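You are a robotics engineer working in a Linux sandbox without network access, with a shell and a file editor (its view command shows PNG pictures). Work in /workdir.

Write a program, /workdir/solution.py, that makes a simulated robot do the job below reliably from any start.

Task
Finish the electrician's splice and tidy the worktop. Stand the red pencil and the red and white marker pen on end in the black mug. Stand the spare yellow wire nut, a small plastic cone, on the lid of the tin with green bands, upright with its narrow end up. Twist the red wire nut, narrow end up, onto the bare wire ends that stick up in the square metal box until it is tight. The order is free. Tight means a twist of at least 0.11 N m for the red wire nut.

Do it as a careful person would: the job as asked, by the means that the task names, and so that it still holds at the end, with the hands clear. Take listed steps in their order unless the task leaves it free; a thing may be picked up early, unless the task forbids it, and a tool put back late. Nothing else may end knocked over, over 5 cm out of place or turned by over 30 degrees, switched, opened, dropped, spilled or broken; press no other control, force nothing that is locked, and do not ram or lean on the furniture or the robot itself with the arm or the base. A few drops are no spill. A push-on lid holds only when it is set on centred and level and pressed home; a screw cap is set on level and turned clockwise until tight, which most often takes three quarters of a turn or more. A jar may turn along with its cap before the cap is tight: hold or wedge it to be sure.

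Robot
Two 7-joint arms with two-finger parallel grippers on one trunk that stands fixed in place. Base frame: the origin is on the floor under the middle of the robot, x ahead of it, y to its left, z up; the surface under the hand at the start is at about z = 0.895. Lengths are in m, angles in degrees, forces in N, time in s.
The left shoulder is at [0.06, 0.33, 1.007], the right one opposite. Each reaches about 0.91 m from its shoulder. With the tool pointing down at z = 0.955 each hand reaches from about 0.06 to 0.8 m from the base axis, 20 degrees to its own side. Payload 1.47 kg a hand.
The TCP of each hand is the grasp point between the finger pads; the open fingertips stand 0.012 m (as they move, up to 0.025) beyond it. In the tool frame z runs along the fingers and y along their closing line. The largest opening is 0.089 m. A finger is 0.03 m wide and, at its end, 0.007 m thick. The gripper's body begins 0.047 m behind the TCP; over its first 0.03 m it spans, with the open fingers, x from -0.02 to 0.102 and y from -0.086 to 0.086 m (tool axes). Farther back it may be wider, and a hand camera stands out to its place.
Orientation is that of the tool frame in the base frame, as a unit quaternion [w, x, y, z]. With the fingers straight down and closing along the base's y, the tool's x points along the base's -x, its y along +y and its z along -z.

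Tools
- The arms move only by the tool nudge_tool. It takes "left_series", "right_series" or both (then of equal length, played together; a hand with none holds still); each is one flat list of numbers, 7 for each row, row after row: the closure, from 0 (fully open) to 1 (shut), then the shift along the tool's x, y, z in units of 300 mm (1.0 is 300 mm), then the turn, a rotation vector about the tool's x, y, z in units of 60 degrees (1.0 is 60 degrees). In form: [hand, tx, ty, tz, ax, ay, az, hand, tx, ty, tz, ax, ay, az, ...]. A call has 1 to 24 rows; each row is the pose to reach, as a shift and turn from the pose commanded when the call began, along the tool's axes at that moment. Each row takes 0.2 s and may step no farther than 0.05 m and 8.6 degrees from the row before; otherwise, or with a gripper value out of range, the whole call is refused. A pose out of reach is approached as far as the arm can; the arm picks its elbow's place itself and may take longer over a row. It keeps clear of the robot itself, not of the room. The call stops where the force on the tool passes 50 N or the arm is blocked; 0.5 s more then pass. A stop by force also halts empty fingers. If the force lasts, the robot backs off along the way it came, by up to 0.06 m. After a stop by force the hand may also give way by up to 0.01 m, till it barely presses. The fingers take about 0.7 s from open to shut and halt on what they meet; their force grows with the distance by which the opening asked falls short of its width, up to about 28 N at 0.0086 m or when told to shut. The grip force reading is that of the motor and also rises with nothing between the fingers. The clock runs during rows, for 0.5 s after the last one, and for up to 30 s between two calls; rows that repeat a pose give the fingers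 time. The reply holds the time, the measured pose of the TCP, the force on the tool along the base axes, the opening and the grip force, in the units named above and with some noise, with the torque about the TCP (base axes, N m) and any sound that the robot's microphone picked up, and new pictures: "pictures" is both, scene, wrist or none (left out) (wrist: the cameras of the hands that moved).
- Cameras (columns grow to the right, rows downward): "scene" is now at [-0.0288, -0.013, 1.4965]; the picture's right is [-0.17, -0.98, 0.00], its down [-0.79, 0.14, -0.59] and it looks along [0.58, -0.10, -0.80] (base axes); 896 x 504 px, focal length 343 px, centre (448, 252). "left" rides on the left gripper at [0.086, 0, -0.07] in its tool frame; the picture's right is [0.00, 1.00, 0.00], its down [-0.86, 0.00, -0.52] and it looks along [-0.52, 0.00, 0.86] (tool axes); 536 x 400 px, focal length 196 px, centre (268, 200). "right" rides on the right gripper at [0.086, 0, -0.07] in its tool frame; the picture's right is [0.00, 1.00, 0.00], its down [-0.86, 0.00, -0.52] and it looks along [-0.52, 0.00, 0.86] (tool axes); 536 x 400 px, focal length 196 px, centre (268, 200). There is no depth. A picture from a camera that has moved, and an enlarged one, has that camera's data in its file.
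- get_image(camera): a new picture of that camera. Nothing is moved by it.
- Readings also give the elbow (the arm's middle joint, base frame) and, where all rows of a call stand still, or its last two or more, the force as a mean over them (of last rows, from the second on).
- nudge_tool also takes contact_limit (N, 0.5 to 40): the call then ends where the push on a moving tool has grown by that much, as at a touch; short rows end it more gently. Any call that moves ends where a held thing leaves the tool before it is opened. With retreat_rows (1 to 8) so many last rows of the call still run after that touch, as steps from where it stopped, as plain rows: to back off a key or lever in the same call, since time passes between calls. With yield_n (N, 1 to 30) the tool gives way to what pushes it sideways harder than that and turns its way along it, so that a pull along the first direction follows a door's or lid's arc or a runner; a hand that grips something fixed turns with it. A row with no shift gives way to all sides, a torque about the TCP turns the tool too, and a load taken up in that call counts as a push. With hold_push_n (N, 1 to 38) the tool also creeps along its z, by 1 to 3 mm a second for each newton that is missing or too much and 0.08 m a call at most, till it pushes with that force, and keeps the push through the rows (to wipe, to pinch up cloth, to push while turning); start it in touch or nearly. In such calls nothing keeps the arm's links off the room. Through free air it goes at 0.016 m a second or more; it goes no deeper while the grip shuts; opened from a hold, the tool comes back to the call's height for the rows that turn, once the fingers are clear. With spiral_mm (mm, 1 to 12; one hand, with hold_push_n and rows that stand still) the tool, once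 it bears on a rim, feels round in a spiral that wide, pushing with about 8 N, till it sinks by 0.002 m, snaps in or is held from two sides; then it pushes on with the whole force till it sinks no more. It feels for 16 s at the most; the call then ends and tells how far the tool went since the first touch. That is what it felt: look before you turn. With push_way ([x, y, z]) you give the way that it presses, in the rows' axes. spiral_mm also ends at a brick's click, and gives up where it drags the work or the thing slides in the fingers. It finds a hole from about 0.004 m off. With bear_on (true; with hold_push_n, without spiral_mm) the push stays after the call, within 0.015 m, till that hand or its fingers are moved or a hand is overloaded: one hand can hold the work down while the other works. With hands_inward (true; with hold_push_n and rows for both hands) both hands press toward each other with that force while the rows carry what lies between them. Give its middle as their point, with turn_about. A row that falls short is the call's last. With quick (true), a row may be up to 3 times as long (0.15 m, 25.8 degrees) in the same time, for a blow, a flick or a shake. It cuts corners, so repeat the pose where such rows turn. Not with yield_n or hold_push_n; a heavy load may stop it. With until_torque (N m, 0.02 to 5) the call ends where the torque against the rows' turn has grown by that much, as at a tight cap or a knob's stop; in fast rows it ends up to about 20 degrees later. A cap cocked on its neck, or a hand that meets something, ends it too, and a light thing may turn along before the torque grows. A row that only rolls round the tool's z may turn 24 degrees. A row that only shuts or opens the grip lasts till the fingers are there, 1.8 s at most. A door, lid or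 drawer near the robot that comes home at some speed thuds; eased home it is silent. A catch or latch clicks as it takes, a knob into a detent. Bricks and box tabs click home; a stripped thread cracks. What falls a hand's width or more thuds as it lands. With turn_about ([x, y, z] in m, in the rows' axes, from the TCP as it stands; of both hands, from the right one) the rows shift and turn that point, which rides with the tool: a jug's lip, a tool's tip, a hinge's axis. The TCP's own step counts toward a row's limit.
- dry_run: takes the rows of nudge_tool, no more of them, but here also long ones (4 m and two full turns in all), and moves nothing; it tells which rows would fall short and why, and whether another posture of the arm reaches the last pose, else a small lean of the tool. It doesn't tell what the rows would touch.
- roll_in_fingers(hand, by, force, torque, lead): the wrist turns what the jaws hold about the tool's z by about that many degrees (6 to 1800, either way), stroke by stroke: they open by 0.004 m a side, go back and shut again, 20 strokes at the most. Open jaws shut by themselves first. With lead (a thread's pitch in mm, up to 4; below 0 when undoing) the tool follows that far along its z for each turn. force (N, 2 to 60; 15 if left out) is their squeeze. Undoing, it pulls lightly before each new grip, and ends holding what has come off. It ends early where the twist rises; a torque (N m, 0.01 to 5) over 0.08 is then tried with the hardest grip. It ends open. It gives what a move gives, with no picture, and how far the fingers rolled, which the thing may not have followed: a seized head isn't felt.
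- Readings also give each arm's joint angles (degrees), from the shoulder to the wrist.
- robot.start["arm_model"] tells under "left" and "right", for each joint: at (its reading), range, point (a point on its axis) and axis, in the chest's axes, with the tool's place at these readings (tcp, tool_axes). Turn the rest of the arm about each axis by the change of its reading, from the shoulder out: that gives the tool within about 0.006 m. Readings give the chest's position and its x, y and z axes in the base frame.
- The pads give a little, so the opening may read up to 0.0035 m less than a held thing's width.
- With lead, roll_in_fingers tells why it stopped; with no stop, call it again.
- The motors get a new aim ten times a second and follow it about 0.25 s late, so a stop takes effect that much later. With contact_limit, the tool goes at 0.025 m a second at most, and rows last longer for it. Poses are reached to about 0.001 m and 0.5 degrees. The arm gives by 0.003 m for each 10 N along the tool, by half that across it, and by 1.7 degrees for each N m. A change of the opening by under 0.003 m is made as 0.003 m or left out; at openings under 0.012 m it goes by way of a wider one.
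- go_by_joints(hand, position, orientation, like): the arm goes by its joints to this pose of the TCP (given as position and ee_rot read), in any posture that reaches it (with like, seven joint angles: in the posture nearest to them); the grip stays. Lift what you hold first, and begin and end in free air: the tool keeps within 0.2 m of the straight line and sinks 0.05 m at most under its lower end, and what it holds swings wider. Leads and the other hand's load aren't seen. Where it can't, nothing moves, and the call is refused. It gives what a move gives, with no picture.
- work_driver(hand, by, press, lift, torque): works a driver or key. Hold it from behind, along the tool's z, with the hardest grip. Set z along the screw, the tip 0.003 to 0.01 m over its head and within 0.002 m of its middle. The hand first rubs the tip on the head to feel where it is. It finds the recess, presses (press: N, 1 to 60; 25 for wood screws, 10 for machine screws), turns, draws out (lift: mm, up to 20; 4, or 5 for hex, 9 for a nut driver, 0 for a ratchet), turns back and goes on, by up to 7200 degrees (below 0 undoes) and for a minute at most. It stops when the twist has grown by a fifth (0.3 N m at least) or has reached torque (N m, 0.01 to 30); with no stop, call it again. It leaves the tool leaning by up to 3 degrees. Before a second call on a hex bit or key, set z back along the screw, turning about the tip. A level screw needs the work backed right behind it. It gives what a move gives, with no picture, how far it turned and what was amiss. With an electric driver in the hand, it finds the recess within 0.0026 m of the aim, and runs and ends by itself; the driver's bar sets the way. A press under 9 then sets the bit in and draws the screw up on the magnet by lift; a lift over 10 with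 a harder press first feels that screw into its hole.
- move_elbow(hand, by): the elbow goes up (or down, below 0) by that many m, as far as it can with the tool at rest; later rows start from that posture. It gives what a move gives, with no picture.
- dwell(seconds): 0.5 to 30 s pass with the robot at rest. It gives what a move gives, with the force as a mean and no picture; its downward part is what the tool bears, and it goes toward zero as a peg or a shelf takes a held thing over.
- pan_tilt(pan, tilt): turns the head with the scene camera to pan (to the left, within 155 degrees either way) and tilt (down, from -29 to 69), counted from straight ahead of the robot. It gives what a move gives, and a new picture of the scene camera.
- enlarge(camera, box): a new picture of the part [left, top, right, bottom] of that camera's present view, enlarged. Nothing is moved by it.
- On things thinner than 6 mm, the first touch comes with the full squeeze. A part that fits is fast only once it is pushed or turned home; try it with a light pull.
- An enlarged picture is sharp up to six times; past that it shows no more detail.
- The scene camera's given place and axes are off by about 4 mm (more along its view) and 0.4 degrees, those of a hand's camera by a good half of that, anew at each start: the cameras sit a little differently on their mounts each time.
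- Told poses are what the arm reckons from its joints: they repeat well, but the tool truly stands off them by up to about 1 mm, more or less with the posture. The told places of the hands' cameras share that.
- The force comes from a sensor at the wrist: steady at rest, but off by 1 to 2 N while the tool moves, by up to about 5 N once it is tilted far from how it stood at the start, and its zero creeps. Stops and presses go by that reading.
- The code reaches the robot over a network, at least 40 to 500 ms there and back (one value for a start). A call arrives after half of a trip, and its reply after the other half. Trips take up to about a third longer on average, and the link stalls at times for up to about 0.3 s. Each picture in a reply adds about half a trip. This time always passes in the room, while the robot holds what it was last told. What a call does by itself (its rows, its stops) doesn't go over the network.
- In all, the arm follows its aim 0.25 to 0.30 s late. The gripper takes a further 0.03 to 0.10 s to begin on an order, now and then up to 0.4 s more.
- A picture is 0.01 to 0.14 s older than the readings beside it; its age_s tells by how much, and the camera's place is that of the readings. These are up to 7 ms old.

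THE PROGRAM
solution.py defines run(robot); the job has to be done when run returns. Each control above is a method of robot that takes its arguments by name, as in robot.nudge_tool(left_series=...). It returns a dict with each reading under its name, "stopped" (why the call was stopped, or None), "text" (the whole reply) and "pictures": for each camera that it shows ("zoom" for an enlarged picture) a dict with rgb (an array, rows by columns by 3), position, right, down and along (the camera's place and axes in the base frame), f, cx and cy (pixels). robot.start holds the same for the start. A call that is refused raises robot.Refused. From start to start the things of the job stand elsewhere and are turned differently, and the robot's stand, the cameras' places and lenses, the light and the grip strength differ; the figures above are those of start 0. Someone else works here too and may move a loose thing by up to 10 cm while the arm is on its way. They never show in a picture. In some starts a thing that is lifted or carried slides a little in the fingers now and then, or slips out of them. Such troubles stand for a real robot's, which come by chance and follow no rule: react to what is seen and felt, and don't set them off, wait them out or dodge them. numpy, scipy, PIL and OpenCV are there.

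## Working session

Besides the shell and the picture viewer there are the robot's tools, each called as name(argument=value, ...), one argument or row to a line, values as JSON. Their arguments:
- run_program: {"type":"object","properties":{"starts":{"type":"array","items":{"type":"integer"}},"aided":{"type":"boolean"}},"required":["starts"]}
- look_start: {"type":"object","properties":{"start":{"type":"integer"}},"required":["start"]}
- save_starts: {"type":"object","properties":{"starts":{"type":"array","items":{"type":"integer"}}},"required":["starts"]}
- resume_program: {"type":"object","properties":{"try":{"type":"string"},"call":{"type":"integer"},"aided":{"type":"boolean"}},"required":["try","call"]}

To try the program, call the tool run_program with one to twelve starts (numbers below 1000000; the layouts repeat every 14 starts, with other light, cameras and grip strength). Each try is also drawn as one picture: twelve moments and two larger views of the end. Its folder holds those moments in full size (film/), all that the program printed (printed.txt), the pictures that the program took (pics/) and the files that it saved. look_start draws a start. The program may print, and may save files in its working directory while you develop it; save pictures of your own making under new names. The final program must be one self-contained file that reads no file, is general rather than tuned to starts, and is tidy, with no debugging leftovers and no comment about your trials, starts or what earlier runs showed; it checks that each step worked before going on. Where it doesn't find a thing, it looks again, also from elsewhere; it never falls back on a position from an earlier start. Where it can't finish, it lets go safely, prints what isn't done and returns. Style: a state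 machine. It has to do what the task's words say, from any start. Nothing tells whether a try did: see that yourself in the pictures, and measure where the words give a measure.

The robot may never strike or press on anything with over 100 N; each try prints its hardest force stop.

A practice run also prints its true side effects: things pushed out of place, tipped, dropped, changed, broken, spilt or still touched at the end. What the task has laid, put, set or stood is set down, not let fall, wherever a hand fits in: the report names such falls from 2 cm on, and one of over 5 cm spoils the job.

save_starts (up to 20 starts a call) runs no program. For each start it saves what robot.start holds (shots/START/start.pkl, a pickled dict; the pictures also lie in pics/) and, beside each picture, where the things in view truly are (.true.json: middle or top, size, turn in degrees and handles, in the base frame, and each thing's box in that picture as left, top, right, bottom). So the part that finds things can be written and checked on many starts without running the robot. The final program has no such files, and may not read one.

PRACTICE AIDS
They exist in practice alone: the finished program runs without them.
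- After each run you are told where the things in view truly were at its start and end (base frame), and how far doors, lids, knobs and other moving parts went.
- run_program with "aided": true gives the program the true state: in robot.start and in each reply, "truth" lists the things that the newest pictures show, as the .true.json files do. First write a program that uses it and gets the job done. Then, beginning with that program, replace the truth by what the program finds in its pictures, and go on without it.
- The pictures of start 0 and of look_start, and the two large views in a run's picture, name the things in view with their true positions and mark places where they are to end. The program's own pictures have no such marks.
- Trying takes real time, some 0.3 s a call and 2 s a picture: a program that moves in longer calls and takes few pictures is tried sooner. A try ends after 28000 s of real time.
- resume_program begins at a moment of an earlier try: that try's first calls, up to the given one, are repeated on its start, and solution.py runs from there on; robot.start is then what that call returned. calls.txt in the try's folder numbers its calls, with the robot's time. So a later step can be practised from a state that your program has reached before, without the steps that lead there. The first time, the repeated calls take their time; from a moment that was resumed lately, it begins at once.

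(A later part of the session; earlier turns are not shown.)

```bash
cd /workdir; cat dev/p4_job.py
```

```text
# ------------------------------------------------------------------ the job

class Job:
    """The state machine. Each state is a method that takes one step, checks it, and returns the next state.

    survey > choose > locate > approach > grip > carry > (seat > twist | set_on_tin | put_in_mug) > check > choose,
    and finish when nothing is left. A thing that must first be brought in reach or stood up goes from carry
    to set_down. Any Trouble leads to recover.
    """

    PLACES = {"red nut": "box", "yellow nut": "tin", "marker": "mug", "pencil": "mug"}
    UNDONE = {"red nut": "the red wire nut is not tight on the wire ends",
              "yellow nut": "the yellow wire nut does not stand on the tin",
              "marker": "the marker pen does not stand in the mug",
              "pencil": "the pencil does not stand in the mug"}
    WIDTHS = {"red nut": (0.011, 0.019), "yellow nut": (0.011, 0.019), "marker": (0.013, 0.023), "pencil": (0.004, 0.011)}
    SLANTS = {"tin": (35, 48)}  # of the first and second look at a thing, where it is not 0 and 30
    MOST_SETBACKS = 8  # for each thing
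    STROKE, TIGHT, ENOUGH = 170.0, 0.125, 0.16  # a stroke's turn; twists in N m that count as tight, and that are aimed at
    GUARD = 6.0  # the push that ends a move near things

    def __init__(self, robot):
        self.link = Link(robot)
        self.arms = {side: Arm(self.link, side) for side in ("left", "right")}
        self.cameras = Cameras(self.link, self.arms)
        self.things, self.leads, self.head_saw, self.seen_closely = {}, {}, {}, set()
        self.planner = Planner(self.things, self.arms.values())
        self.overview, self.bench = None, None
        self.sent, self.done, self.sure = set(), set(), set()  # pieces that may be, were seen, and are last seen in place
        self.setbacks = dict.fromkeys(self.PLACES, 0)
        self.piece, self.arm, self.grasp = "red nut", self.arms["left"], None
        self.detour, self.way_out, self.shunned = False, None, []

    def run(self):
        state = self.survey
        while state:
            try:
                state = state()
            except Trouble as trouble:
                print(f"{self.piece}: {trouble}")
                self.setbacks[self.piece] += 1
                state = self.recover if self.setbacks[self.piece] < 2 * self.MOST_SETBACKS else self.give_up

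    @property
    def place(self):
        return self.things[self.PLACES[self.piece]]

    # ---- states

    def survey(self):
        """With both arms out of the way, finds everything with the head camera; a vessel that it misses, with a hand's."""
        for arm in self.arms.values():
            self.park(arm)
        if self.overview is None:
            self.cameras.aim_head()
        self.overview = self.cameras.pieced("scene", grid(*WORKTOP.T, [TABLE, TABLE + TIN_HEIGHT]))
        self.bench = self.bench or Area(front_edge(self.overview))
        seen = []
        for name in VESSELS + PENS + NUTS:
            if name in self.done or (self.arm.load and name == self.piece):
                continue
            self.leads[name] = leads = find(self.overview, name, self.bench, seen)
            if leads and leads[0].score > SURE:
                seen.append(leads[0])
                self.head_saw[name] = leads[0].centre - self.cameras.head_offset
                self.remember(leads[0])
                if leads[0].score > CERTAIN:
                    self.sent.discard(name)
            elif name not in VESSELS:
                self.things.pop(name, None)
        for name in VESSELS:
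            if name not in self.things:
                with contextlib.suppress(Trouble):
                    self.look_for(name)
        return self.carry if self.arm.load else self.choose

    def choose(self):
        for name in self.PLACES:
            if name not in self.done and self.setbacks[name] < self.MOST_SETBACKS:
                self.piece = name
                return self.locate
        return self.finish

    def locate(self):
        """Looks closely at the piece's place and at the piece."""
        piece = self.look_at_place()
        if piece is None:
            piece = self.look_for(self.piece)
        elif self.piece == "red nut":
            return self.regrip
        elif self.is_placed(piece):
            return self.tick_off
        self.choose_grasp(piece)
        return self.approach

    def approach(self):
        """Brings the open hand over the piece and sees it again from there."""
        arm, piece = self.arm, self.things[self.piece]
        self.make_way(arm)
        arm.open_to(self.grasp.opening)
        if piece.name == "red nut" and piece.upright:
            seen = self.sight_twice(piece, lambda yaw: hover(self.grasp.standing(piece.ends[0], yaw), 0.06))
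        else:
            self.travel(arm, hover(self.grasp.pose))
            seen = self.see_again(piece)
        self.things[piece.name] = seen
        self.grasp = self.planner.grasp_like(self.grasp, seen)
        self.travel(arm, hover(self.grasp.pose))
        self.refresh(self.cameras.past_hand(arm.side, self.cameras.whole(arm.side)), VESSELS)
        return self.grip

    def grip(self):
        """Lowers the hand round the piece, shuts it and lifts."""
        arm, grasp = self.arm, self.grasp
        self.way_out = hover(grasp.pose)
        if grasp.was_upright:
            arm.move(grasp.pose, 0.0004, 0.005, contact_limit=self.GUARD)
        else:
            arm.move(hover(grasp.pose, 0.006), 0.001, 0.005, contact_limit=self.GUARD)
            if not arm.feel(-UP * 0.012) or arm.miss(grasp.pose) > 0.004:
                raise Trouble("the fingertips did not come down on what it lies on")
        arm.open_to(0.0)
        if not self.holds(arm):
            arm.open_to(grasp.opening)
            raise Trouble("the fingers did not shut on it")
        arm.load = grasp
        self.sent.add(self.piece)
        self.sure.clear()
        del self.things[self.piece]
        self.leave()
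        return self.carry

    def carry(self):
        """Chooses where the held piece goes."""
        self.check_load()
        if self.detour or self.arm.load.misses >= 2 or self.setbacks[self.piece] >= self.MOST_SETBACKS:
            return self.set_down
        if self.place.name not in self.seen_closely or self.place.name == "tin":
            self.look_at_place()
        return {"box": self.seat, "tin": self.set_on_tin, "mug": self.put_in_mug}[self.place.name]

    def seat(self):
        """Brings the red nut over the wire ends, centres it by the hand's camera and lowers it onto them."""
        arm, wire = self.arm, Thing("wire", self.place.top - UP * WIRE_BARE / 2)
        cost, pose = self.planner.on_wire(arm, arm.load, self.STROKE)
        self.require_reach(cost)
        for within in (0.012, 0.002):
            self.travel(arm, arm.load.standing(wire.ends[1] + UP * 0.035, pose.yaw))
            self.check_load()
            wire = self.see_again(wire, within)
        self.things["box"] = self.place.shifted(level(wire.centre - self.place.centre))
        self.way_out = arm.pose
        arm.move(arm.load.standing(wire.ends[1] + UP * 0.016, pose.yaw), 0.0004, 0.005, contact_limit=self.GUARD)
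        if not arm.feel(-UP * 0.03, 3.0):
            raise Trouble("the wire ends were not felt")
        return self.twist

    def regrip(self):
        """Takes hold again of a red nut that sits on the wire ends but is not yet tight."""
        nut = self.things["red nut"]
        grasp = self.planner.grasp(nut, nut.centre, 0.0, 0.0, UP)
        self.make_way(min(self.arms.values(), key=lambda arm: self.planner.on_wire(arm, grasp, self.STROKE)[0]))
        arm = self.arm
        arm.open_to(grasp.opening)
        nut = self.sight_twice(nut, lambda yaw: hover(grasp.standing(nut.ends[0], yaw)))
        self.things["box"] = self.place.shifted(level(nut.centre - self.place.centre))
        cost, pose = self.planner.on_wire(arm, grasp, self.STROKE)
        self.require_reach(cost)
        self.poise_at(hover(pose))
        arm.move(pose, 0.0004, 0.005, contact_limit=self.GUARD)
        arm.open_to(0.0)
        return self.twist

    def twist(self):
        """Turns the red nut clockwise, stroke by stroke, until the wrist feels it tight."""
        arm, start, tight = self.arm, self.arm.pose, False
        idle = arm.read("torque")[2]
        for _ in range(7):
            if not self.holds(arm):
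                raise Trouble("the fingers did not shut on it")
            turns = [(np.zeros(3), UP * angle) for angle in np.arange(10.0, self.STROKE + 1, 10.0)]
            stopped = arm.rows(turns, hold_push_n=10, until_torque=0.14)
            if arm.load and arm.pose.position[2] < start.position[2] - 0.014:
                raise Trouble("it went past the wire ends")
            arm.load, self.things["red nut"] = None, Thing("red nut", self.place.top + UP * 0.005)
            if stopped:
                tight = self.draw_tight(idle)
            arm.open_to(0.027)
            if tight:
                break
            self.turn_back(start)
            arm.open_to(0.0)
        self.let_go()
        self.way_out = hover(arm.pose)
        if not tight:
            raise Trouble("it did not get tight")
        self.leave()
        return self.check

    def set_on_tin(self):
        """Sets the yellow nut down in the middle of the lid."""
        arm = self.arm
        cost, pose = self.planner.on_tin(arm, arm.load)
        self.require_reach(cost)
        self.poise_at(hover(pose))
        self.check_load()
        arm.move(hover(pose, 0.012), 0.002, 0.005, contact_limit=self.GUARD)
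        if not arm.feel(-UP * 0.022):
            raise Trouble("the lid was not felt")
        self.confirm_place(0.025)
        self.let_go()
        self.leave()
        return self.check

    def put_in_mug(self):
        """Turns the pen upright over the mug and lowers it until it stands on the floor."""
        arm = self.arm
        cost, above, inside = self.planner.in_mug(arm, arm.load, shun=self.shunned)
        self.require_reach(cost)
        self.poise_at(above)
        self.check_load()
        seen, axis = self.confirm_place(0.015), inside.axes @ arm.load.up
        self.shunned = [inside.to_base(arm.load.foot)]
        sunk = inside.to_base(arm.load.foot)[2] - TABLE - MUG_FLOOR
        arm.move(inside.shifted(axis * (0.022 - sunk)), 0.002, 0.005, contact_limit=4.0)
        if not arm.feel(-axis * 0.05) or arm.pose.to_base(arm.load.foot)[2] > TABLE + MUG_FLOOR + 0.016:
            raise Trouble("the mug's floor was not felt")
        if not (self.confirm_place(0.02) or seen or arm.load.misses):
            raise Trouble("the mug is not seen round it")
        self.shunned = []
        self.let_go()
        self.way_out = arm.pose.shifted(UP * 0.035 - arm.pose.axes[:, 2] * 0.045)
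        self.leave()
        return self.check

    def set_down(self):
        """Puts the piece down on a free spot that both hands reach: a pen lying, a nut standing."""
        arm = self.arm
        cost, pose = self.resting_place(arm, arm.load)
        if not np.isfinite(cost):
            raise Trouble("no free spot to put it down")
        self.poise_at(hover(pose))
        arm.move(hover(pose, 0.012), 0.002, 0.005, contact_limit=self.GUARD)
        if not arm.feel(-UP * 0.022):
            raise Trouble("the table was not felt")
        self.let_go()
        self.leave()
        self.setbacks[self.piece] += 1
        return self.choose

    def check(self):
        """Looks whether the piece is where it belongs."""
        piece = self.look_at_place()
        if piece is None or not self.is_placed(piece):
            raise Trouble("it is not seen in its place")
        return self.tick_off

    def tick_off(self):
        self.done.add(self.piece)
        self.sure.add(self.piece)
        return self.choose

    def recover(self):
        """Backs out of whatever the hand is in, and takes a fresh look."""
        arm = self.arm
        if arm.load and not self.holds(arm):
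            arm.load = None
        if arm.load:
            arm.load.misses += 1
        elif arm.closure > 0.9:
            arm.open_to(min(arm.width + 0.022, FULL_OPENING))
        if self.way_out is None:
            self.way_out = hover(arm.pose, 0.02)
        self.leave(np.inf)
        self.seen_closely.discard(self.PLACES[self.piece])
        return self.survey

    def finish(self):
        """Clears the hands away and makes sure, with the head camera or else from close by, that all still holds."""
        for arm in self.arms.values():
            self.park(arm)
        for self.piece in [name for name in self.PLACES if name in self.done - self.sure]:
            self.done.discard(self.piece)
            picture = self.cameras.close_up("scene", [self.place.centre, self.place.top + UP * 0.08], 0.05)
            places = find(picture, self.place.name, self.bench.around(self.place.centre, 0.03))
            piece = self.piece_in(picture, self.piece, places[0]) if places else None
            return self.tick_off if piece and self.is_placed(piece) else self.check
        return self.report

    def give_up(self):
        """Lowers whatever is held until it rests on something, lets go and backs off."""
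        arm = self.arm
        with contextlib.suppress(Trouble):
            if arm.load:
                arm.feel(UP * (TABLE - arm.pose.position[2]), 3.0, 0.004)
            self.let_go()
            arm.move(hover(arm.pose, 0.06))
            self.park(arm)
        return self.report

    def report(self):
        for name in self.PLACES:
            if name not in self.done:
                print(f"Not done: {self.UNDONE[name]}.")
        if len(self.done) == len(self.PLACES):
            print("The job is done.")

    # ---- moving

    def travel(self, arm, goal):
        """Takes a hand to a pose: straight if that is close by, else by a planned route."""
        self.make_way(arm)
        if arm.miss(goal) > 0.012:
            for joints in self.planner.route(arm, goal):
                arm.swing(joints)
        if arm.miss(goal) > 0.0015:
            arm.move(goal)

    def poise_at(self, pose):
        """Takes the working hand to a pose from which it is to go in among things, and notes that as its way out."""
        self.travel(self.arm, pose)
        self.way_out = pose

    def make_way(self, arm):
        """Makes an arm the working one, and parks the other."""
        if arm is not self.arm:
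            self.park(self.arm)
            self.arm = arm

    def park(self, arm):
        if arm.miss(arm.parking) > 0.02:
            for joints in self.planner.route(arm, arm.parking):
                arm.swing(joints)

    def leave(self, within=0.004):
        """Goes back out by the way that the hand came in."""
        goal, self.way_out = self.way_out, None
        self.arm.move(goal, within)

    def let_go(self):
        arm = self.arm
        arm.open_to(2 * SIZES[self.piece][1] + 0.022)
        if arm.load:
            self.things[self.piece], arm.load = arm.load.carried(arm.pose), None

    def turn_back(self, start):
        """Turns the open hand back round the nut to where its strokes begin, at the height that it has reached."""
        arm = self.arm
        position = at_height(start.position, arm.pose.position[2])
        back = (start.yaw - arm.pose.yaw + 90.0) % 360.0 - 90.0
        if back > 150:
            arm.head_for(Pose.facing(start.yaw - back / 2).shifted(position), arm.STEP)
        arm.move(Pose.facing(start.yaw).shifted(position), 0.0005)

    def draw_tight(self, idle):
        """Turns on in small steps, pressing the box down so that it stays, and tells whether the twist is enough."""
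        twists = []
        while len(twists) < 7 and sum(t > self.ENOUGH for t in twists) < 2:
            self.arm.rows([(np.zeros(3), UP * 6.0)] * 3, hold_push_n=12)
            twists.append(self.arm.read("torque")[2] - idle)
        return max(twists) > self.TIGHT

    def holds(self, arm):
        low, high = self.WIDTHS[self.piece]
        return low < arm.width < high

    # ---- planning

    def require_reach(self, cost):
        if not np.isfinite(cost):
            self.detour = True
            raise Trouble(f"the {self.arm.side} hand can't bring it to its place")

    def delivery_cost(self, arm, grasp):
        if grasp.name in PENS:
            return self.planner.in_mug(arm, grasp, step=30)[0]
        if not grasp.was_upright:
            return np.inf
        return (self.planner.on_tin(arm, grasp) if self.place.name == "tin"
                else self.planner.on_wire(arm, grasp, self.STROKE))[0]

    def choose_grasp(self, piece):
        """Picks the hand and grasp that get the piece to its place most easily, at once or by way of the table."""
        options = []
        for arm in self.arms.values():
            kinds = {round(g.pose.tilt): g for g in reversed(self.planner.grasps(arm, piece))}
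            for grasp in kinds.values():
                options.append((grasp.cost + 1.5 * self.delivery_cost(arm, grasp), arm, grasp, False))
        if min([option[0] for option in options], default=np.inf) > 5:
            options += [(grasp.cost + 4 + self.setbacks[piece.name] + self.resting_place(arm, grasp)[0], arm, grasp, True)
                        for _, arm, grasp, _ in options]
        cost, arm, self.grasp, self.detour = min(options, key=lambda option: option[0], default=(np.inf,) * 4)
        if not np.isfinite(cost):
            raise Trouble("no hand can take it where it lies")
        self.make_way(arm)

    def resting_place(self, arm, grasp):
        """The cost and the pose that put a held thing down on bare wood, as near the middle as may be."""
        spots = grid(np.arange(0.38, 0.66, 0.03), np.arange(-0.3, 0.31, 0.03), [TABLE])
        spread = apart(spots, np.array([0.48, 0.0, 0.0]))
        half = grasp.held.length / 2 + 0.025
        patch = grid(np.linspace(-half, half, 25), np.linspace(-0.04, 0.04, 11), [0.0])
        clutter = 1 - self.overview.shows(spots[:, None] + patch) + self.overview.shade_at("marked", spots[:, None] + patch)
        room = self.planner.gap(spots[:, None] + patch, self.planner.others(grasp.name))
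        penalty = 8 * spread + 60 * clutter.mean(1) + 100 * np.maximum(0.0, 0.015 - room)
        options = [(self.planner.at_rest(arm, grasp, spots[i]), penalty[i]) for i in np.argsort(penalty)[:6]]
        return min(((cost + extra, pose) for (cost, pose), extra in options), key=lambda option: option[0])

    # ---- looking

    def remember(self, thing):
        """Takes a rough fit for the thing's place, unless it agrees with a closer look."""
        known = self.things.get(thing.name)
        if not (known and thing.name in self.seen_closely and apart(known.centre, thing.centre) < 0.014):
            self.things[thing.name] = thing
            self.seen_closely.discard(thing.name)

    def refresh(self, picture, names):
        """Notes where things stand now that a hand's camera happens to show well."""
        for name in names:
            known = self.things.get(name)
            if known and known.centre[2] < TABLE + 0.02 and apart(known.centre, picture.position) < 0.3:
                found = find(picture, name, self.bench.around(known.centre, 0.13), self.planner.others())
                if found and found[0].score > SURE + 0.05 and picture.shows(outline(found[0])).all():
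                    self.remember(found[0])

    def spots_for(self, name):
        """Where to look for a thing: where it was seen, behind what hides the table from the head, then all over."""
        spots = [t.centre for t in [self.things.get(name), *self.leads.get(name, [])[:3]] if t]
        spots += [self.overview.hit(self.overview.project((t.centre + 3 * t.top) / 4), TABLE)
                  for t in self.planner.others(name) if t.name in VESSELS]
        spread = grid([0.43, 0.66], np.arange(-0.5, 0.51, 0.25), [TABLE])
        spots += list(spread[np.argsort(apart(spread, spots[0] if spots else spread[0]))])
        return [spot for i, spot in enumerate(spots) if all(apart(spot, other) > 0.04 for other in spots[:i])]

    def look_for(self, name, again=False):
        """Finds a thing with a hand's camera and sees it from close by."""
        slants = self.SLANTS.get(name, (0, 30))
        spots = self.spots_for(name)
        for spot, slant in [(spots[0], slants[again]), (spots[0], slants[not again])] + [(s, slants[0]) for s in spots[1:]]:
            for _ in range(3):
                thing = self.look_down(name, spot, slant)
                if thing is None or apart(thing.centre, spot) < 0.035:
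                    break
                spot = thing.centre
            if thing:
                if name in self.head_saw and apart(thing.centre, self.head_saw[name]) < 0.018:
                    self.cameras.head_errors[name] = level(thing.centre - self.head_saw[name])
                self.things[name] = thing
                self.seen_closely.add(name)
                return thing
        self.setbacks[self.piece] += 2
        raise Trouble(f"the {name} is nowhere to be seen")

    def look_down(self, name, spot, slant):
        """Looks down on a spot and its surroundings; the thing, if it is surely there."""
        arms = [self.arm] if self.arm.load else self.arms.values()
        options = [(*self.planner.viewpoint(arm, spot, name, slant), arm) for arm in arms]
        _, pose, arm = min(options, key=lambda option: option[0] + 1.5 * (option[2] is not self.arm))
        if pose is None:
            return None
        self.travel(arm, pose)
        picture = self.cameras.past_hand(arm.side, self.cameras.whole(arm.side))
        self.refresh(picture, [other for other in VESSELS + PENS + NUTS if other != name])
        for enlarged in (False, True):
            if enlarged:
                picture = self.close_view(arm.side, at_height(spot, TABLE), 0.13)
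            leads = find(picture, name, self.bench.around(spot, 0.25), self.planner.others())
            for lead in sorted(leads, key=lambda t: apart(t.centre, spot) - t.score)[:3]:
                close = self.close_view(arm.side, outline(lead), 0.025)
                found = find(close, name, self.bench.around(lead.centre, 0.03), self.planner.others())
                if found and self.believes(found[0]):
                    return found[0]
        return None

    def believes(self, thing):
        """Whether a fit is good enough: a poorer one will do where the thing is known to be."""
        known = self.things.get(thing.name)
        return thing.score > (LIKELY if known and apart(known.centre, thing.centre) < 0.018 else SURE)

    def close_view(self, camera, points, margin):
        return self.cameras.past_hand(camera, self.cameras.close_up(camera, points, margin))

    def look_at_place(self):
        """Finds the piece's place and notes what is in or on it; the piece, if it is there."""
        name = self.PLACES[self.piece]
        expected = {n for n in self.sent if self.PLACES[n] == name and not (self.arm.load and n == self.piece)}
        seen = {}
        for again in (False, True):
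            place = self.look_for(name, again)
            if expected:
                picture = self.close_view(self.arm.side, [place.centre, place.top], 0.075)
                seen.update({n: t for n in expected - set(seen) if (t := self.piece_in(picture, n, place))})
            if expected == set(seen):
                break
        self.things.update(seen)
        return seen.get(self.piece)

    def piece_in(self, picture, name, place):
        """The fit of a piece in or on its place, or None."""
        if name in PENS:
            return find_in_mug(picture, name, place)
        if name == "red nut":
            return find_upright(picture, name, place.top - UP * WIRE_BARE, 0.012)
        return next(iter(find(picture, name, self.bench.around(place.centre, TIN_RADIUS), floor=place.top[2])), None)

    def is_placed(self, piece):
        return piece.upright and (piece.name != "yellow nut" or apart(piece.centre, self.place.centre) < 0.04)

    def see_again(self, thing, within=0.012):
        """The thing as the working hand's camera now sees it, provided that it is still about where it was."""
        picture = self.cameras.close_up(self.arm.side, outline(thing), 0.02)
        guesses = [thing.shifted(shift) for shift in np.vstack([np.zeros(3), RING[::3] * 0.003, RING[::2] * 0.006])]
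        seen = best_fits(picture, guesses, count=1)[0]
        if seen.score < SURE - 0.05 or abs(seen.ends - thing.ends).max() > within:
            raise Trouble(f"the {thing.name} is no longer where it was")
        return seen

    def sight_twice(self, thing, pose_for):
        """Sees an upright thing from two opposite sides, so that the camera's own error cancels and is learnt."""
        arm, outward = self.arm, self.arm.model.outward(thing.centre)
        others = self.planner.others(self.piece, "box" if thing.centre[2] > TABLE + BOX_HEIGHT else None)
        pairs = [[pose_for(outward + twist - 180.0), pose_for(outward + twist)] for twist in (90, 60, 120, 30, 150)]
        centres = []
        for pose in min(pairs, key=lambda pair: max(self.planner.cost(arm, pair, arm.width, others), 1.5)):
            self.travel(arm, pose)
            centres.append(self.see_again(thing).centre)
        self.cameras.hand_errors[arm.side] += (centres[1] - centres[0]) / 2 @ arm.pose.axes
        return replace(thing, centre=np.mean(centres, 0))

    def check_load(self):
        if not self.holds(self.arm):
            raise Trouble("it is no longer in the fingers")

    def confirm_place(self, within):
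        """Whether the hand's or the head camera shows the piece's place where it was; Trouble if it shows elsewhere."""
        place, elsewhere = self.place, []
        for camera in (self.arm.side, "scene"):
            picture = self.close_view(camera, [place.centre, place.top], place.radius + 0.11)
            found = find(picture, place.name, self.bench.around(place.centre, 0.13), self.planner.others())
            if any(apart(t.centre, place.centre) < within and self.believes(t) for t in found):
                return True
            elsewhere += [t for t in found if t.score > SURE]
        if elsewhere:
            self.remember(max(elsewhere, key=lambda t: t.score))
            raise Trouble(f"the {place.name} has been moved")
        return False


def run(robot):
    Job(robot).run()
```

```bash
cd /workdir; cat dev/p3_motion.py
```

```text
# ------------------------------------------------------------------- motion

class Link:
    """Passes calls to the robot and keeps its newest readings."""

    def __init__(self, robot):
        self.robot, self.readings = robot, dict(robot.start)

    def call(self, name, **arguments):
        try:
            reply = getattr(self.robot, name)(**arguments)
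        except self.robot.Refused as refusal:
            raise Trouble(f"{name} was refused: {refusal}") from refusal
        self.readings.update(reply)
        return reply


class Arm:
    """One arm: its readings, the grasp of what it holds, and the ways in which the job moves it."""

    ROWS, ROW_SHIFT, ROW_TURN = 24, 0.3, 60.0
    STEP, TURN_STEP = 0.02, 7.0
    STILL = (np.zeros(3), np.zeros(3))

    def __init__(self, link, side):
        self.link, self.side = link, side
        self.model = Kinematics(link.readings["arm_model"][side], np.array(link.readings["chest position"]))
        self.closure = float(np.clip(1 - self.width / FULL_OPENING, 0, 1))
        sign = 1 if side == "left" else -1
        self.parking = Pose.facing(-10.0 * sign).shifted([0.25, 0.62 * sign, 1.22])
        self.load = None

    def read(self, name):
        return np.array(self.link.readings[f"{self.side}_{name}"], float)

    @property
    def width(self):
        return float(self.read("width"))

    @property
    def joints(self):
        return self.read("joint angles")

    @property
    def pose(self):
        return Pose(self.read("position"), Rotation.from_quat(np.roll(self.read("ee_rot"), -1)).as_matrix())

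    def rows(self, rows, **options):
        """Plays rows of shift and turn along the tool's axes; returns why it stopped, if it did."""
        series = [float(v) for shift, spin in rows
                  for v in (self.closure, *np.divide(shift, self.ROW_SHIFT), *np.divide(spin, self.ROW_TURN))]
        return self.link.call("nudge_tool", **{f"{self.side}_series": series}, **options)["stopped"]

    def head_for(self, goal, step, **options):
        """Goes straight toward a pose, as far as one call takes it; returns why it stopped, if it did."""
        shift, spin = self.pose.to_tool(goal.position), self.pose.spin_to(goal)
        count = int(max(np.linalg.norm(shift) / step, np.linalg.norm(spin) / self.TURN_STEP)) + 1
        shares = [*np.linspace(0, 1, count + 1)[1:], 1.0][:self.ROWS]
        return self.rows([(shift * s, spin * s) for s in shares], **options)

    def miss(self, goal):
        """How far the tool is off a pose, with a degree counted as two millimetres."""
        return max(np.linalg.norm(self.pose.position - goal.position), 0.002 * np.linalg.norm(self.pose.spin_to(goal)))

    def move(self, goal, within=0.002, step=STEP, **options):
        """Goes straight to a pose and checks that it arrives."""
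        for _ in range(4):
            stopped = self.head_for(goal, step, **options)
            if stopped:
                raise Trouble(f"the {self.side} hand was stopped: {stopped}")
            if self.miss(goal) < within:
                return
        if self.miss(goal) > 2 * within + 0.002:
            raise Trouble(f"the {self.side} hand fell short of its place")

    def feel(self, shift, force=2.0, step=0.002):
        """Creeps along a shift until it touches something; tells whether it did."""
        goal = self.pose.shifted(shift)
        for _ in range(int(np.linalg.norm(shift) / step / self.ROWS) + 1):
            if self.head_for(goal, step, contact_limit=force):
                return True
        return False

    def open_to(self, opening):
        self.closure = float(np.clip(1 - opening / FULL_OPENING, 0, 1))
        self.rows([self.STILL] * 2)

    def swing(self, joints):
        """Goes to a posture by the joints, or where the robot declines that, straight to its pose."""
        pose = self.model.shape(joints)[0]
        quaternion = np.roll(Rotation.from_matrix(pose.axes).as_quat(), 1)
        try:
            stopped = self.link.call("go_by_joints", hand=self.side, position=pose.position.tolist(),
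                                     orientation=quaternion.tolist(), like=joints.tolist())["stopped"]
        except Trouble:
            stopped = self.move(pose, 0.01)
        if stopped:
            raise Trouble(f"the {self.side} arm was stopped: {stopped}")


# ----------------------------------------------------------------- planning

@dataclass
class Grasp:
    """Where the hand shuts on a thing; the thing, and the way along it that is to point up, are in the tool frame."""
    pose: Pose
    opening: float
    held: Thing
    up: np.ndarray
    cost: float = 0.0
    misses: int = 0  # how often its delivery has failed

    @property
    def name(self):
        return self.held.name

    @property
    def foot(self):
        return self.held.centre - self.up * self.held.length / 2

    def carried(self, pose):
        return Thing(self.name, pose.to_base(self.held.centre), pose.axes @ self.held.axis)

    @property
    def was_upright(self):
        return self.carried(self.pose).upright

    def standing(self, foot, yaw, lean=0.0):
        """The tool pose that stands the thing on a point, leaning away from the hand."""
        tilt = np.degrees(np.arctan2(self.up[0], -self.up[2]))
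        return Pose.facing(yaw, tilt - np.sign(tilt) * lean).with_point(self.foot, foot)


def hover(pose, height=0.045):
    return pose.shifted(UP * height)


class Planner:
    """Chooses viewpoints, grasps, places and routes that are in reach and keep clear of the known things."""

    CRUISE = 0.135  # above the table, for whatever travels far
    LINK_RADIUS, ELBOW_ROOM = 0.055, 0.17  # of a link; between the middles of two parts of the robot
    MAST = grid([-0.03], [0.0], np.arange(0.9, 1.55, 0.05))
    EYE = np.array([0.086, 0.0, -0.07])  # the hand's camera in the tool frame
    SWING = np.array([45.0, 45, 45, 45, 60, 60, 100])  # the most that each joint turns in one call
    HOLD = {"marker": 0.052, "pencil": 0.056, "red nut": -0.004, "yellow nut": -0.004}  # from the middle, lying

    def __init__(self, things, arms):
        self.things, self.rest_of_robot = things, {}
        for arm, other in itertools.permutations(arms):
            parked = other.model.shape(other.model.posture(other.parking)[0])
            self.rest_of_robot[arm] = np.vstack([self.MAST, other.model.shoulder, self.spine(parked)])

    @staticmethod
    def spine(shape):
        """Points along the middle of a whole arm, down to the TCP."""
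        pose, links = shape
        return np.vstack([links, pose.to_base(np.outer(np.linspace(-0.2, 0.0, 5), UP))])

    def others(self, *names):
        return [thing for name, thing in self.things.items() if name not in names]

    @staticmethod
    def gap(points, things):
        return np.min([t.distance(points).min(-1) for t in things] + [np.ones(points.shape[:-2])], 0)

    def clearance(self, arm, shapes, opening, things, load=None):
        """For each shape of an arm, the least gap that arm, hand and load leave while the other arm is parked."""
        fingers, body = (np.array([pose.to_base(points) for pose, _ in shapes]) for points in hand_points(round(opening, 3)))
        links = np.array([points for _, points in shapes])
        gaps = [self.gap(fingers, things), self.gap(body, things), body[..., 2].min(1) - TABLE,
                np.minimum(self.gap(links, things), links[..., 2].min(1) - TABLE) - self.LINK_RADIUS,
                [cdist(self.spine(shape), self.rest_of_robot[arm]).min() - self.ELBOW_ROOM for shape in shapes]]
        if load:
            shaft = np.linspace(*load.held.ends, 12)
            gaps.append(self.gap(np.array([pose.to_base(shaft) for pose, _ in shapes]), things) - load.held.radius)
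        return np.min(gaps, 0)

    def cost(self, arm, poses, opening, things, room=0.025, load=None):
        """How strained the arm is and how short of room in the worst of the poses; infinite if one can't be taken."""
        shapes, strains = [], []
        for pose in poses:
            joints, strain = arm.model.posture(pose)
            if joints is None:
                return np.inf
            shapes.append(arm.model.shape(joints))
            strains.append(strain)
        gap = self.clearance(arm, shapes, opening, things, load).min()
        return np.inf if gap < 0.001 else max(strains) + 6 * max(0.0, 1 - gap / room) ** 2

    def viewpoint(self, arm, spot, name, slant):
        """The cost and the pose from which the hand's camera best looks at a spot, slanting by about so much."""
        blockers, options = [t for t in self.others(name) if t.name in VESSELS], []
        for twist, more, height in itertools.product((0, 45, -45, 90, -90, 135, -135), (0, -10, 12, 25), (0.28, 0.36)):
            yaw = arm.model.outward(spot) + twist
            eye = at_height(spot, TABLE) + height * (UP - heading(yaw) * np.tan(np.radians(slant + more)))
            pose = Pose.facing(yaw, 15 + slant + more).with_point(self.EYE, eye)
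            cost = self.cost(arm, [pose], arm.width, self.others(), 0.04, arm.load)
            if np.isfinite(cost):
                cost += 10 * hidden(eye, at_height(spot, TABLE + 0.01) + RING[::3] * 0.015, blockers)
                options.append((cost + (more / 12) ** 2 + abs(twist) / 200 + 20 * (height - 0.28), pose))
        return min(options, key=lambda option: option[0], default=(np.inf, None))

    def route(self, arm, goal):
        """Postures on a clear way to a pose, each near enough to the one before to be reached in one swing."""
        start, (end, _) = arm.joints, arm.model.posture(goal)
        if end is None:
            raise Trouble(f"the place is out of the {arm.side} hand's reach")
        things = self.others(arm.load.name if arm.load else None)
        lowest = np.vstack([*hand_points(round(arm.width, 3)), *([arm.load.held.ends] if arm.load else [])])

        def raised(joints, height):
            pose = arm.model.shape(joints)[0]
            lift = TABLE + height - pose.to_base(lowest)[:, 2].min()
            inward = unit(level(arm.model.shoulder - pose.position))
            options = [(*arm.model.posture(pose.shifted(UP * lift + inward * pull), joints), pull)
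                       for pull in np.arange(0, 0.2, 0.025)] if lift > 0.01 else []
            best = min(options, key=lambda option: max(option[1], 4.0) + option[2], default=[None])[0]
            return [] if best is None else [best]

        def spaced(stops, step):
            return [q for a, b in zip(stops, stops[1:])
                    for q in np.linspace(a, b, int(max(abs(b - a) / step)) + 2)[1:]]

        def risk(stops):
            shapes = [arm.model.shape(q) for q in [start, *spaced(stops, self.SWING / 14)]]
            gaps = self.clearance(arm, shapes, arm.width, things, arm.load)
            if gaps.min() < min(gaps[0], gaps[-1], 0.006) - 0.002:
                return np.inf
            points = np.array([pose.to_base(lowest) for pose, _ in shapes])
            gone, left = (np.linalg.norm(points - ends, axis=2).max(1) for ends in (points[0], points[-1]))
            wanted = np.minimum(0.035, np.minimum(gaps[0] + 0.15 * gone, gaps[-1] + 0.15 * left))
            aside = np.minimum(apart(points, points[0]), apart(points, points[-1]))
            floor = TABLE + np.clip(2 * aside, 0.005, self.CRUISE)
            return 100 * (wanted - gaps).max() + 30 * max(0.0, (floor - points[..., 2]).max())

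        best, best_cost = None, np.inf
        for height in (0.0, *(self.CRUISE + np.arange(0.01, 0.2, 0.04))):
            first, last = raised(start, height), raised(end, height)
            for stops in {len(a) + 2 * len(b): [start, *a, *b, end] for a in ([], first) for b in ([], last)}.values():
                cost = risk(stops) + 0.15 * len(stops) + height
                if cost < best_cost:
                    best, best_cost = stops, cost
            if best_cost < 0.7 + height:
                break
        if best is None:
            raise Trouble(f"no clear way for the {arm.side} hand")
        return spaced(best, self.SWING)

    @staticmethod
    def grasp(thing, point, yaw, tilt, up):
        """The grasp that has a point of the thing in the middle of what the pads cover at its height."""
        opening = 2 * thing.radius + 0.022
        depth = point[2] - thing.bottom - (0.005 if thing.upright else 0.0)
        side, t = np.sign(tilt) or 1.0, np.radians(max(abs(tilt), 0.01))
        middle = (min(depth / np.tan(t), 2 * FINGER_HALF / np.cos(t) - depth * np.tan(t)) - depth * np.tan(t)) / 2
        corner = point - side * middle * heading(yaw) - depth * UP
        pose = Pose.facing(yaw, tilt).with_point([-side * FINGER_HALF, 0, finger_reach(opening)], corner)
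        return Grasp(pose, opening, Thing(thing.name, pose.to_tool(thing.centre), thing.axis @ pose.axes), up @ pose.axes)

    def grasp_like(self, grasp, thing):
        """The grasp of the same kind for the thing as it is now seen."""
        before = grasp.carried(grasp.pose)
        axis = thing.axis * np.sign(thing.axis @ before.axis)
        yaw = grasp.pose.yaw + (0.0 if thing.upright else bearing(axis) - bearing(before.axis))
        pose = Pose.facing(yaw, grasp.pose.tilt).with_point(grasp.held.centre, thing.centre)
        return replace(grasp, pose=pose)

    def grasps(self, arm, thing):
        """The possible grasps of a standing nut, or of a lying thing that is to be stood on end, best first."""
        if thing.upright:
            tilts = (0,) if thing.name == "red nut" else (0, 15, 30, -15)
            found = [self.grasp(thing, thing.centre, yaw, tilt, UP) for yaw in range(0, 360, 15) for tilt in tilts]
        else:
            found = [self.grasp(thing, thing.centre + axis * self.HOLD[thing.name], bearing(-axis * np.sign(tilt)), tilt, axis)
                     for axis in ((thing.axis, -thing.axis) if thing.name in PENS else (thing.axis,))
                     for tilt in (-25, -10, 10, 25, 35, 45, 55)]
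        things = self.others(thing.name, "tin" if thing.bottom > TABLE + TIN_HEIGHT / 2 else None)
        for grasp in found:
            slant = grasp.pose.tilt / 25 if thing.upright else (grasp.pose.tilt - 40) / 50
            grasp.cost = slant ** 2 + self.cost(arm, [grasp.pose, hover(grasp.pose)], grasp.opening, things)
        return sorted((g for g in found if np.isfinite(g.cost)), key=lambda g: g.cost)

    def on_tin(self, arm, grasp):
        """The cost and the pose that stands the held nut in the middle of the tin's lid."""
        poses = [grasp.standing(self.things["tin"].top, yaw) for yaw in range(0, 360, 15)]
        things = self.others(grasp.name, "tin")
        return min(((self.cost(arm, [p, hover(p)], grasp.opening, things), p) for p in poses), key=lambda option: option[0])

    def on_wire(self, arm, grasp, stroke):
        """The cost and the first pose of the best clockwise stroke that twists the held nut on the wire."""
        wire, things = self.things["box"].top, self.others(grasp.name, "box")
        yaws = arm.model.outward(wire) + np.arange(140.0, -141.0, -10.0)
        poses = [grasp.standing(wire - UP * 0.01, yaw) for yaw in yaws]
        costs = [self.cost(arm, [p, hover(p)], grasp.opening, things) for p in poses]
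        span = int(stroke / 10) + 1
        return min(((max(costs[i:i + span]), poses[i]) for i in range(len(poses) - span + 1)), key=lambda option: option[0])

    def in_mug(self, arm, grasp, step=10, shun=()):
        """The cost and the poses, over the mug and in it, that stand the held pen on its floor."""
        mug, things = self.things["mug"], self.others(grasp.name)
        inside = [t for t in things if t.name in PENS and mug_holds(mug, t)]
        floor = mug.centre + UP * MUG_FLOOR
        rise = max([mug.top[2]] + [t.ends[:, 2].max() for t in inside]) + 0.025 - floor[2]
        offsets = np.vstack([np.zeros(3), *(RING * r for r in (0.007, 0.013, 0.019))])
        offsets = offsets[[all(apart(floor + o, spot) > 0.012 for spot in shun) for o in offsets]]
        best = (np.inf, None, None)
        for yaw, lean in itertools.product(range(0, 360, step), (0, 10, 16)):
            pose = grasp.standing(floor, yaw, lean)
            axis = pose.axes @ grasp.up
            shafts = (floor - level(axis) * MUG_HEIGHT / 2 + offsets)[:, None] + np.linspace(0, axis * rise / axis[2], 20)
            rooms = self.gap(shafts, [mug, *inside]) - grasp.held.radius
            pose = pose.shifted(shafts[rooms.argmax(), 0] - floor)
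            above = pose.shifted(axis * rise / axis[2])
            cost = 150 * max(0.0, 0.014 - rooms.max()) + (pose.tilt / 70) ** 4 + (0.0 if lean or inside else 1.0)
            if cost < best[0]:
                cost += self.cost(arm, [pose, above], grasp.opening, things, 0.018)
            if cost < best[0]:
                best = (cost, above, pose)
        return best

    def at_rest(self, arm, grasp, spot):
        """The cost and the pose that puts the held thing down on a spot: a pen lying, a nut standing."""
        if grasp.name in PENS:
            poses = [Pose.facing(yaw, grasp.pose.tilt).with_point(grasp.held.centre, spot + UP * grasp.held.radius)
                     for yaw in (0, 180, -20, 20, 160, 200)]
        else:
            poses = [grasp.standing(spot, yaw, 0 if grasp.was_upright else 20) for yaw in range(0, 360, 30)]
        things, tips = self.others(grasp.name), hand_points(round(2 * grasp.held.radius, 3))[0]
        poses = [hover(p, max(0.0, TABLE - p.to_base(tips)[:, 2].min())) for p in poses]
        return min(((self.cost(arm, [p, hover(p)], grasp.opening, things), p) for p in poses), key=lambda option: option[0])
```

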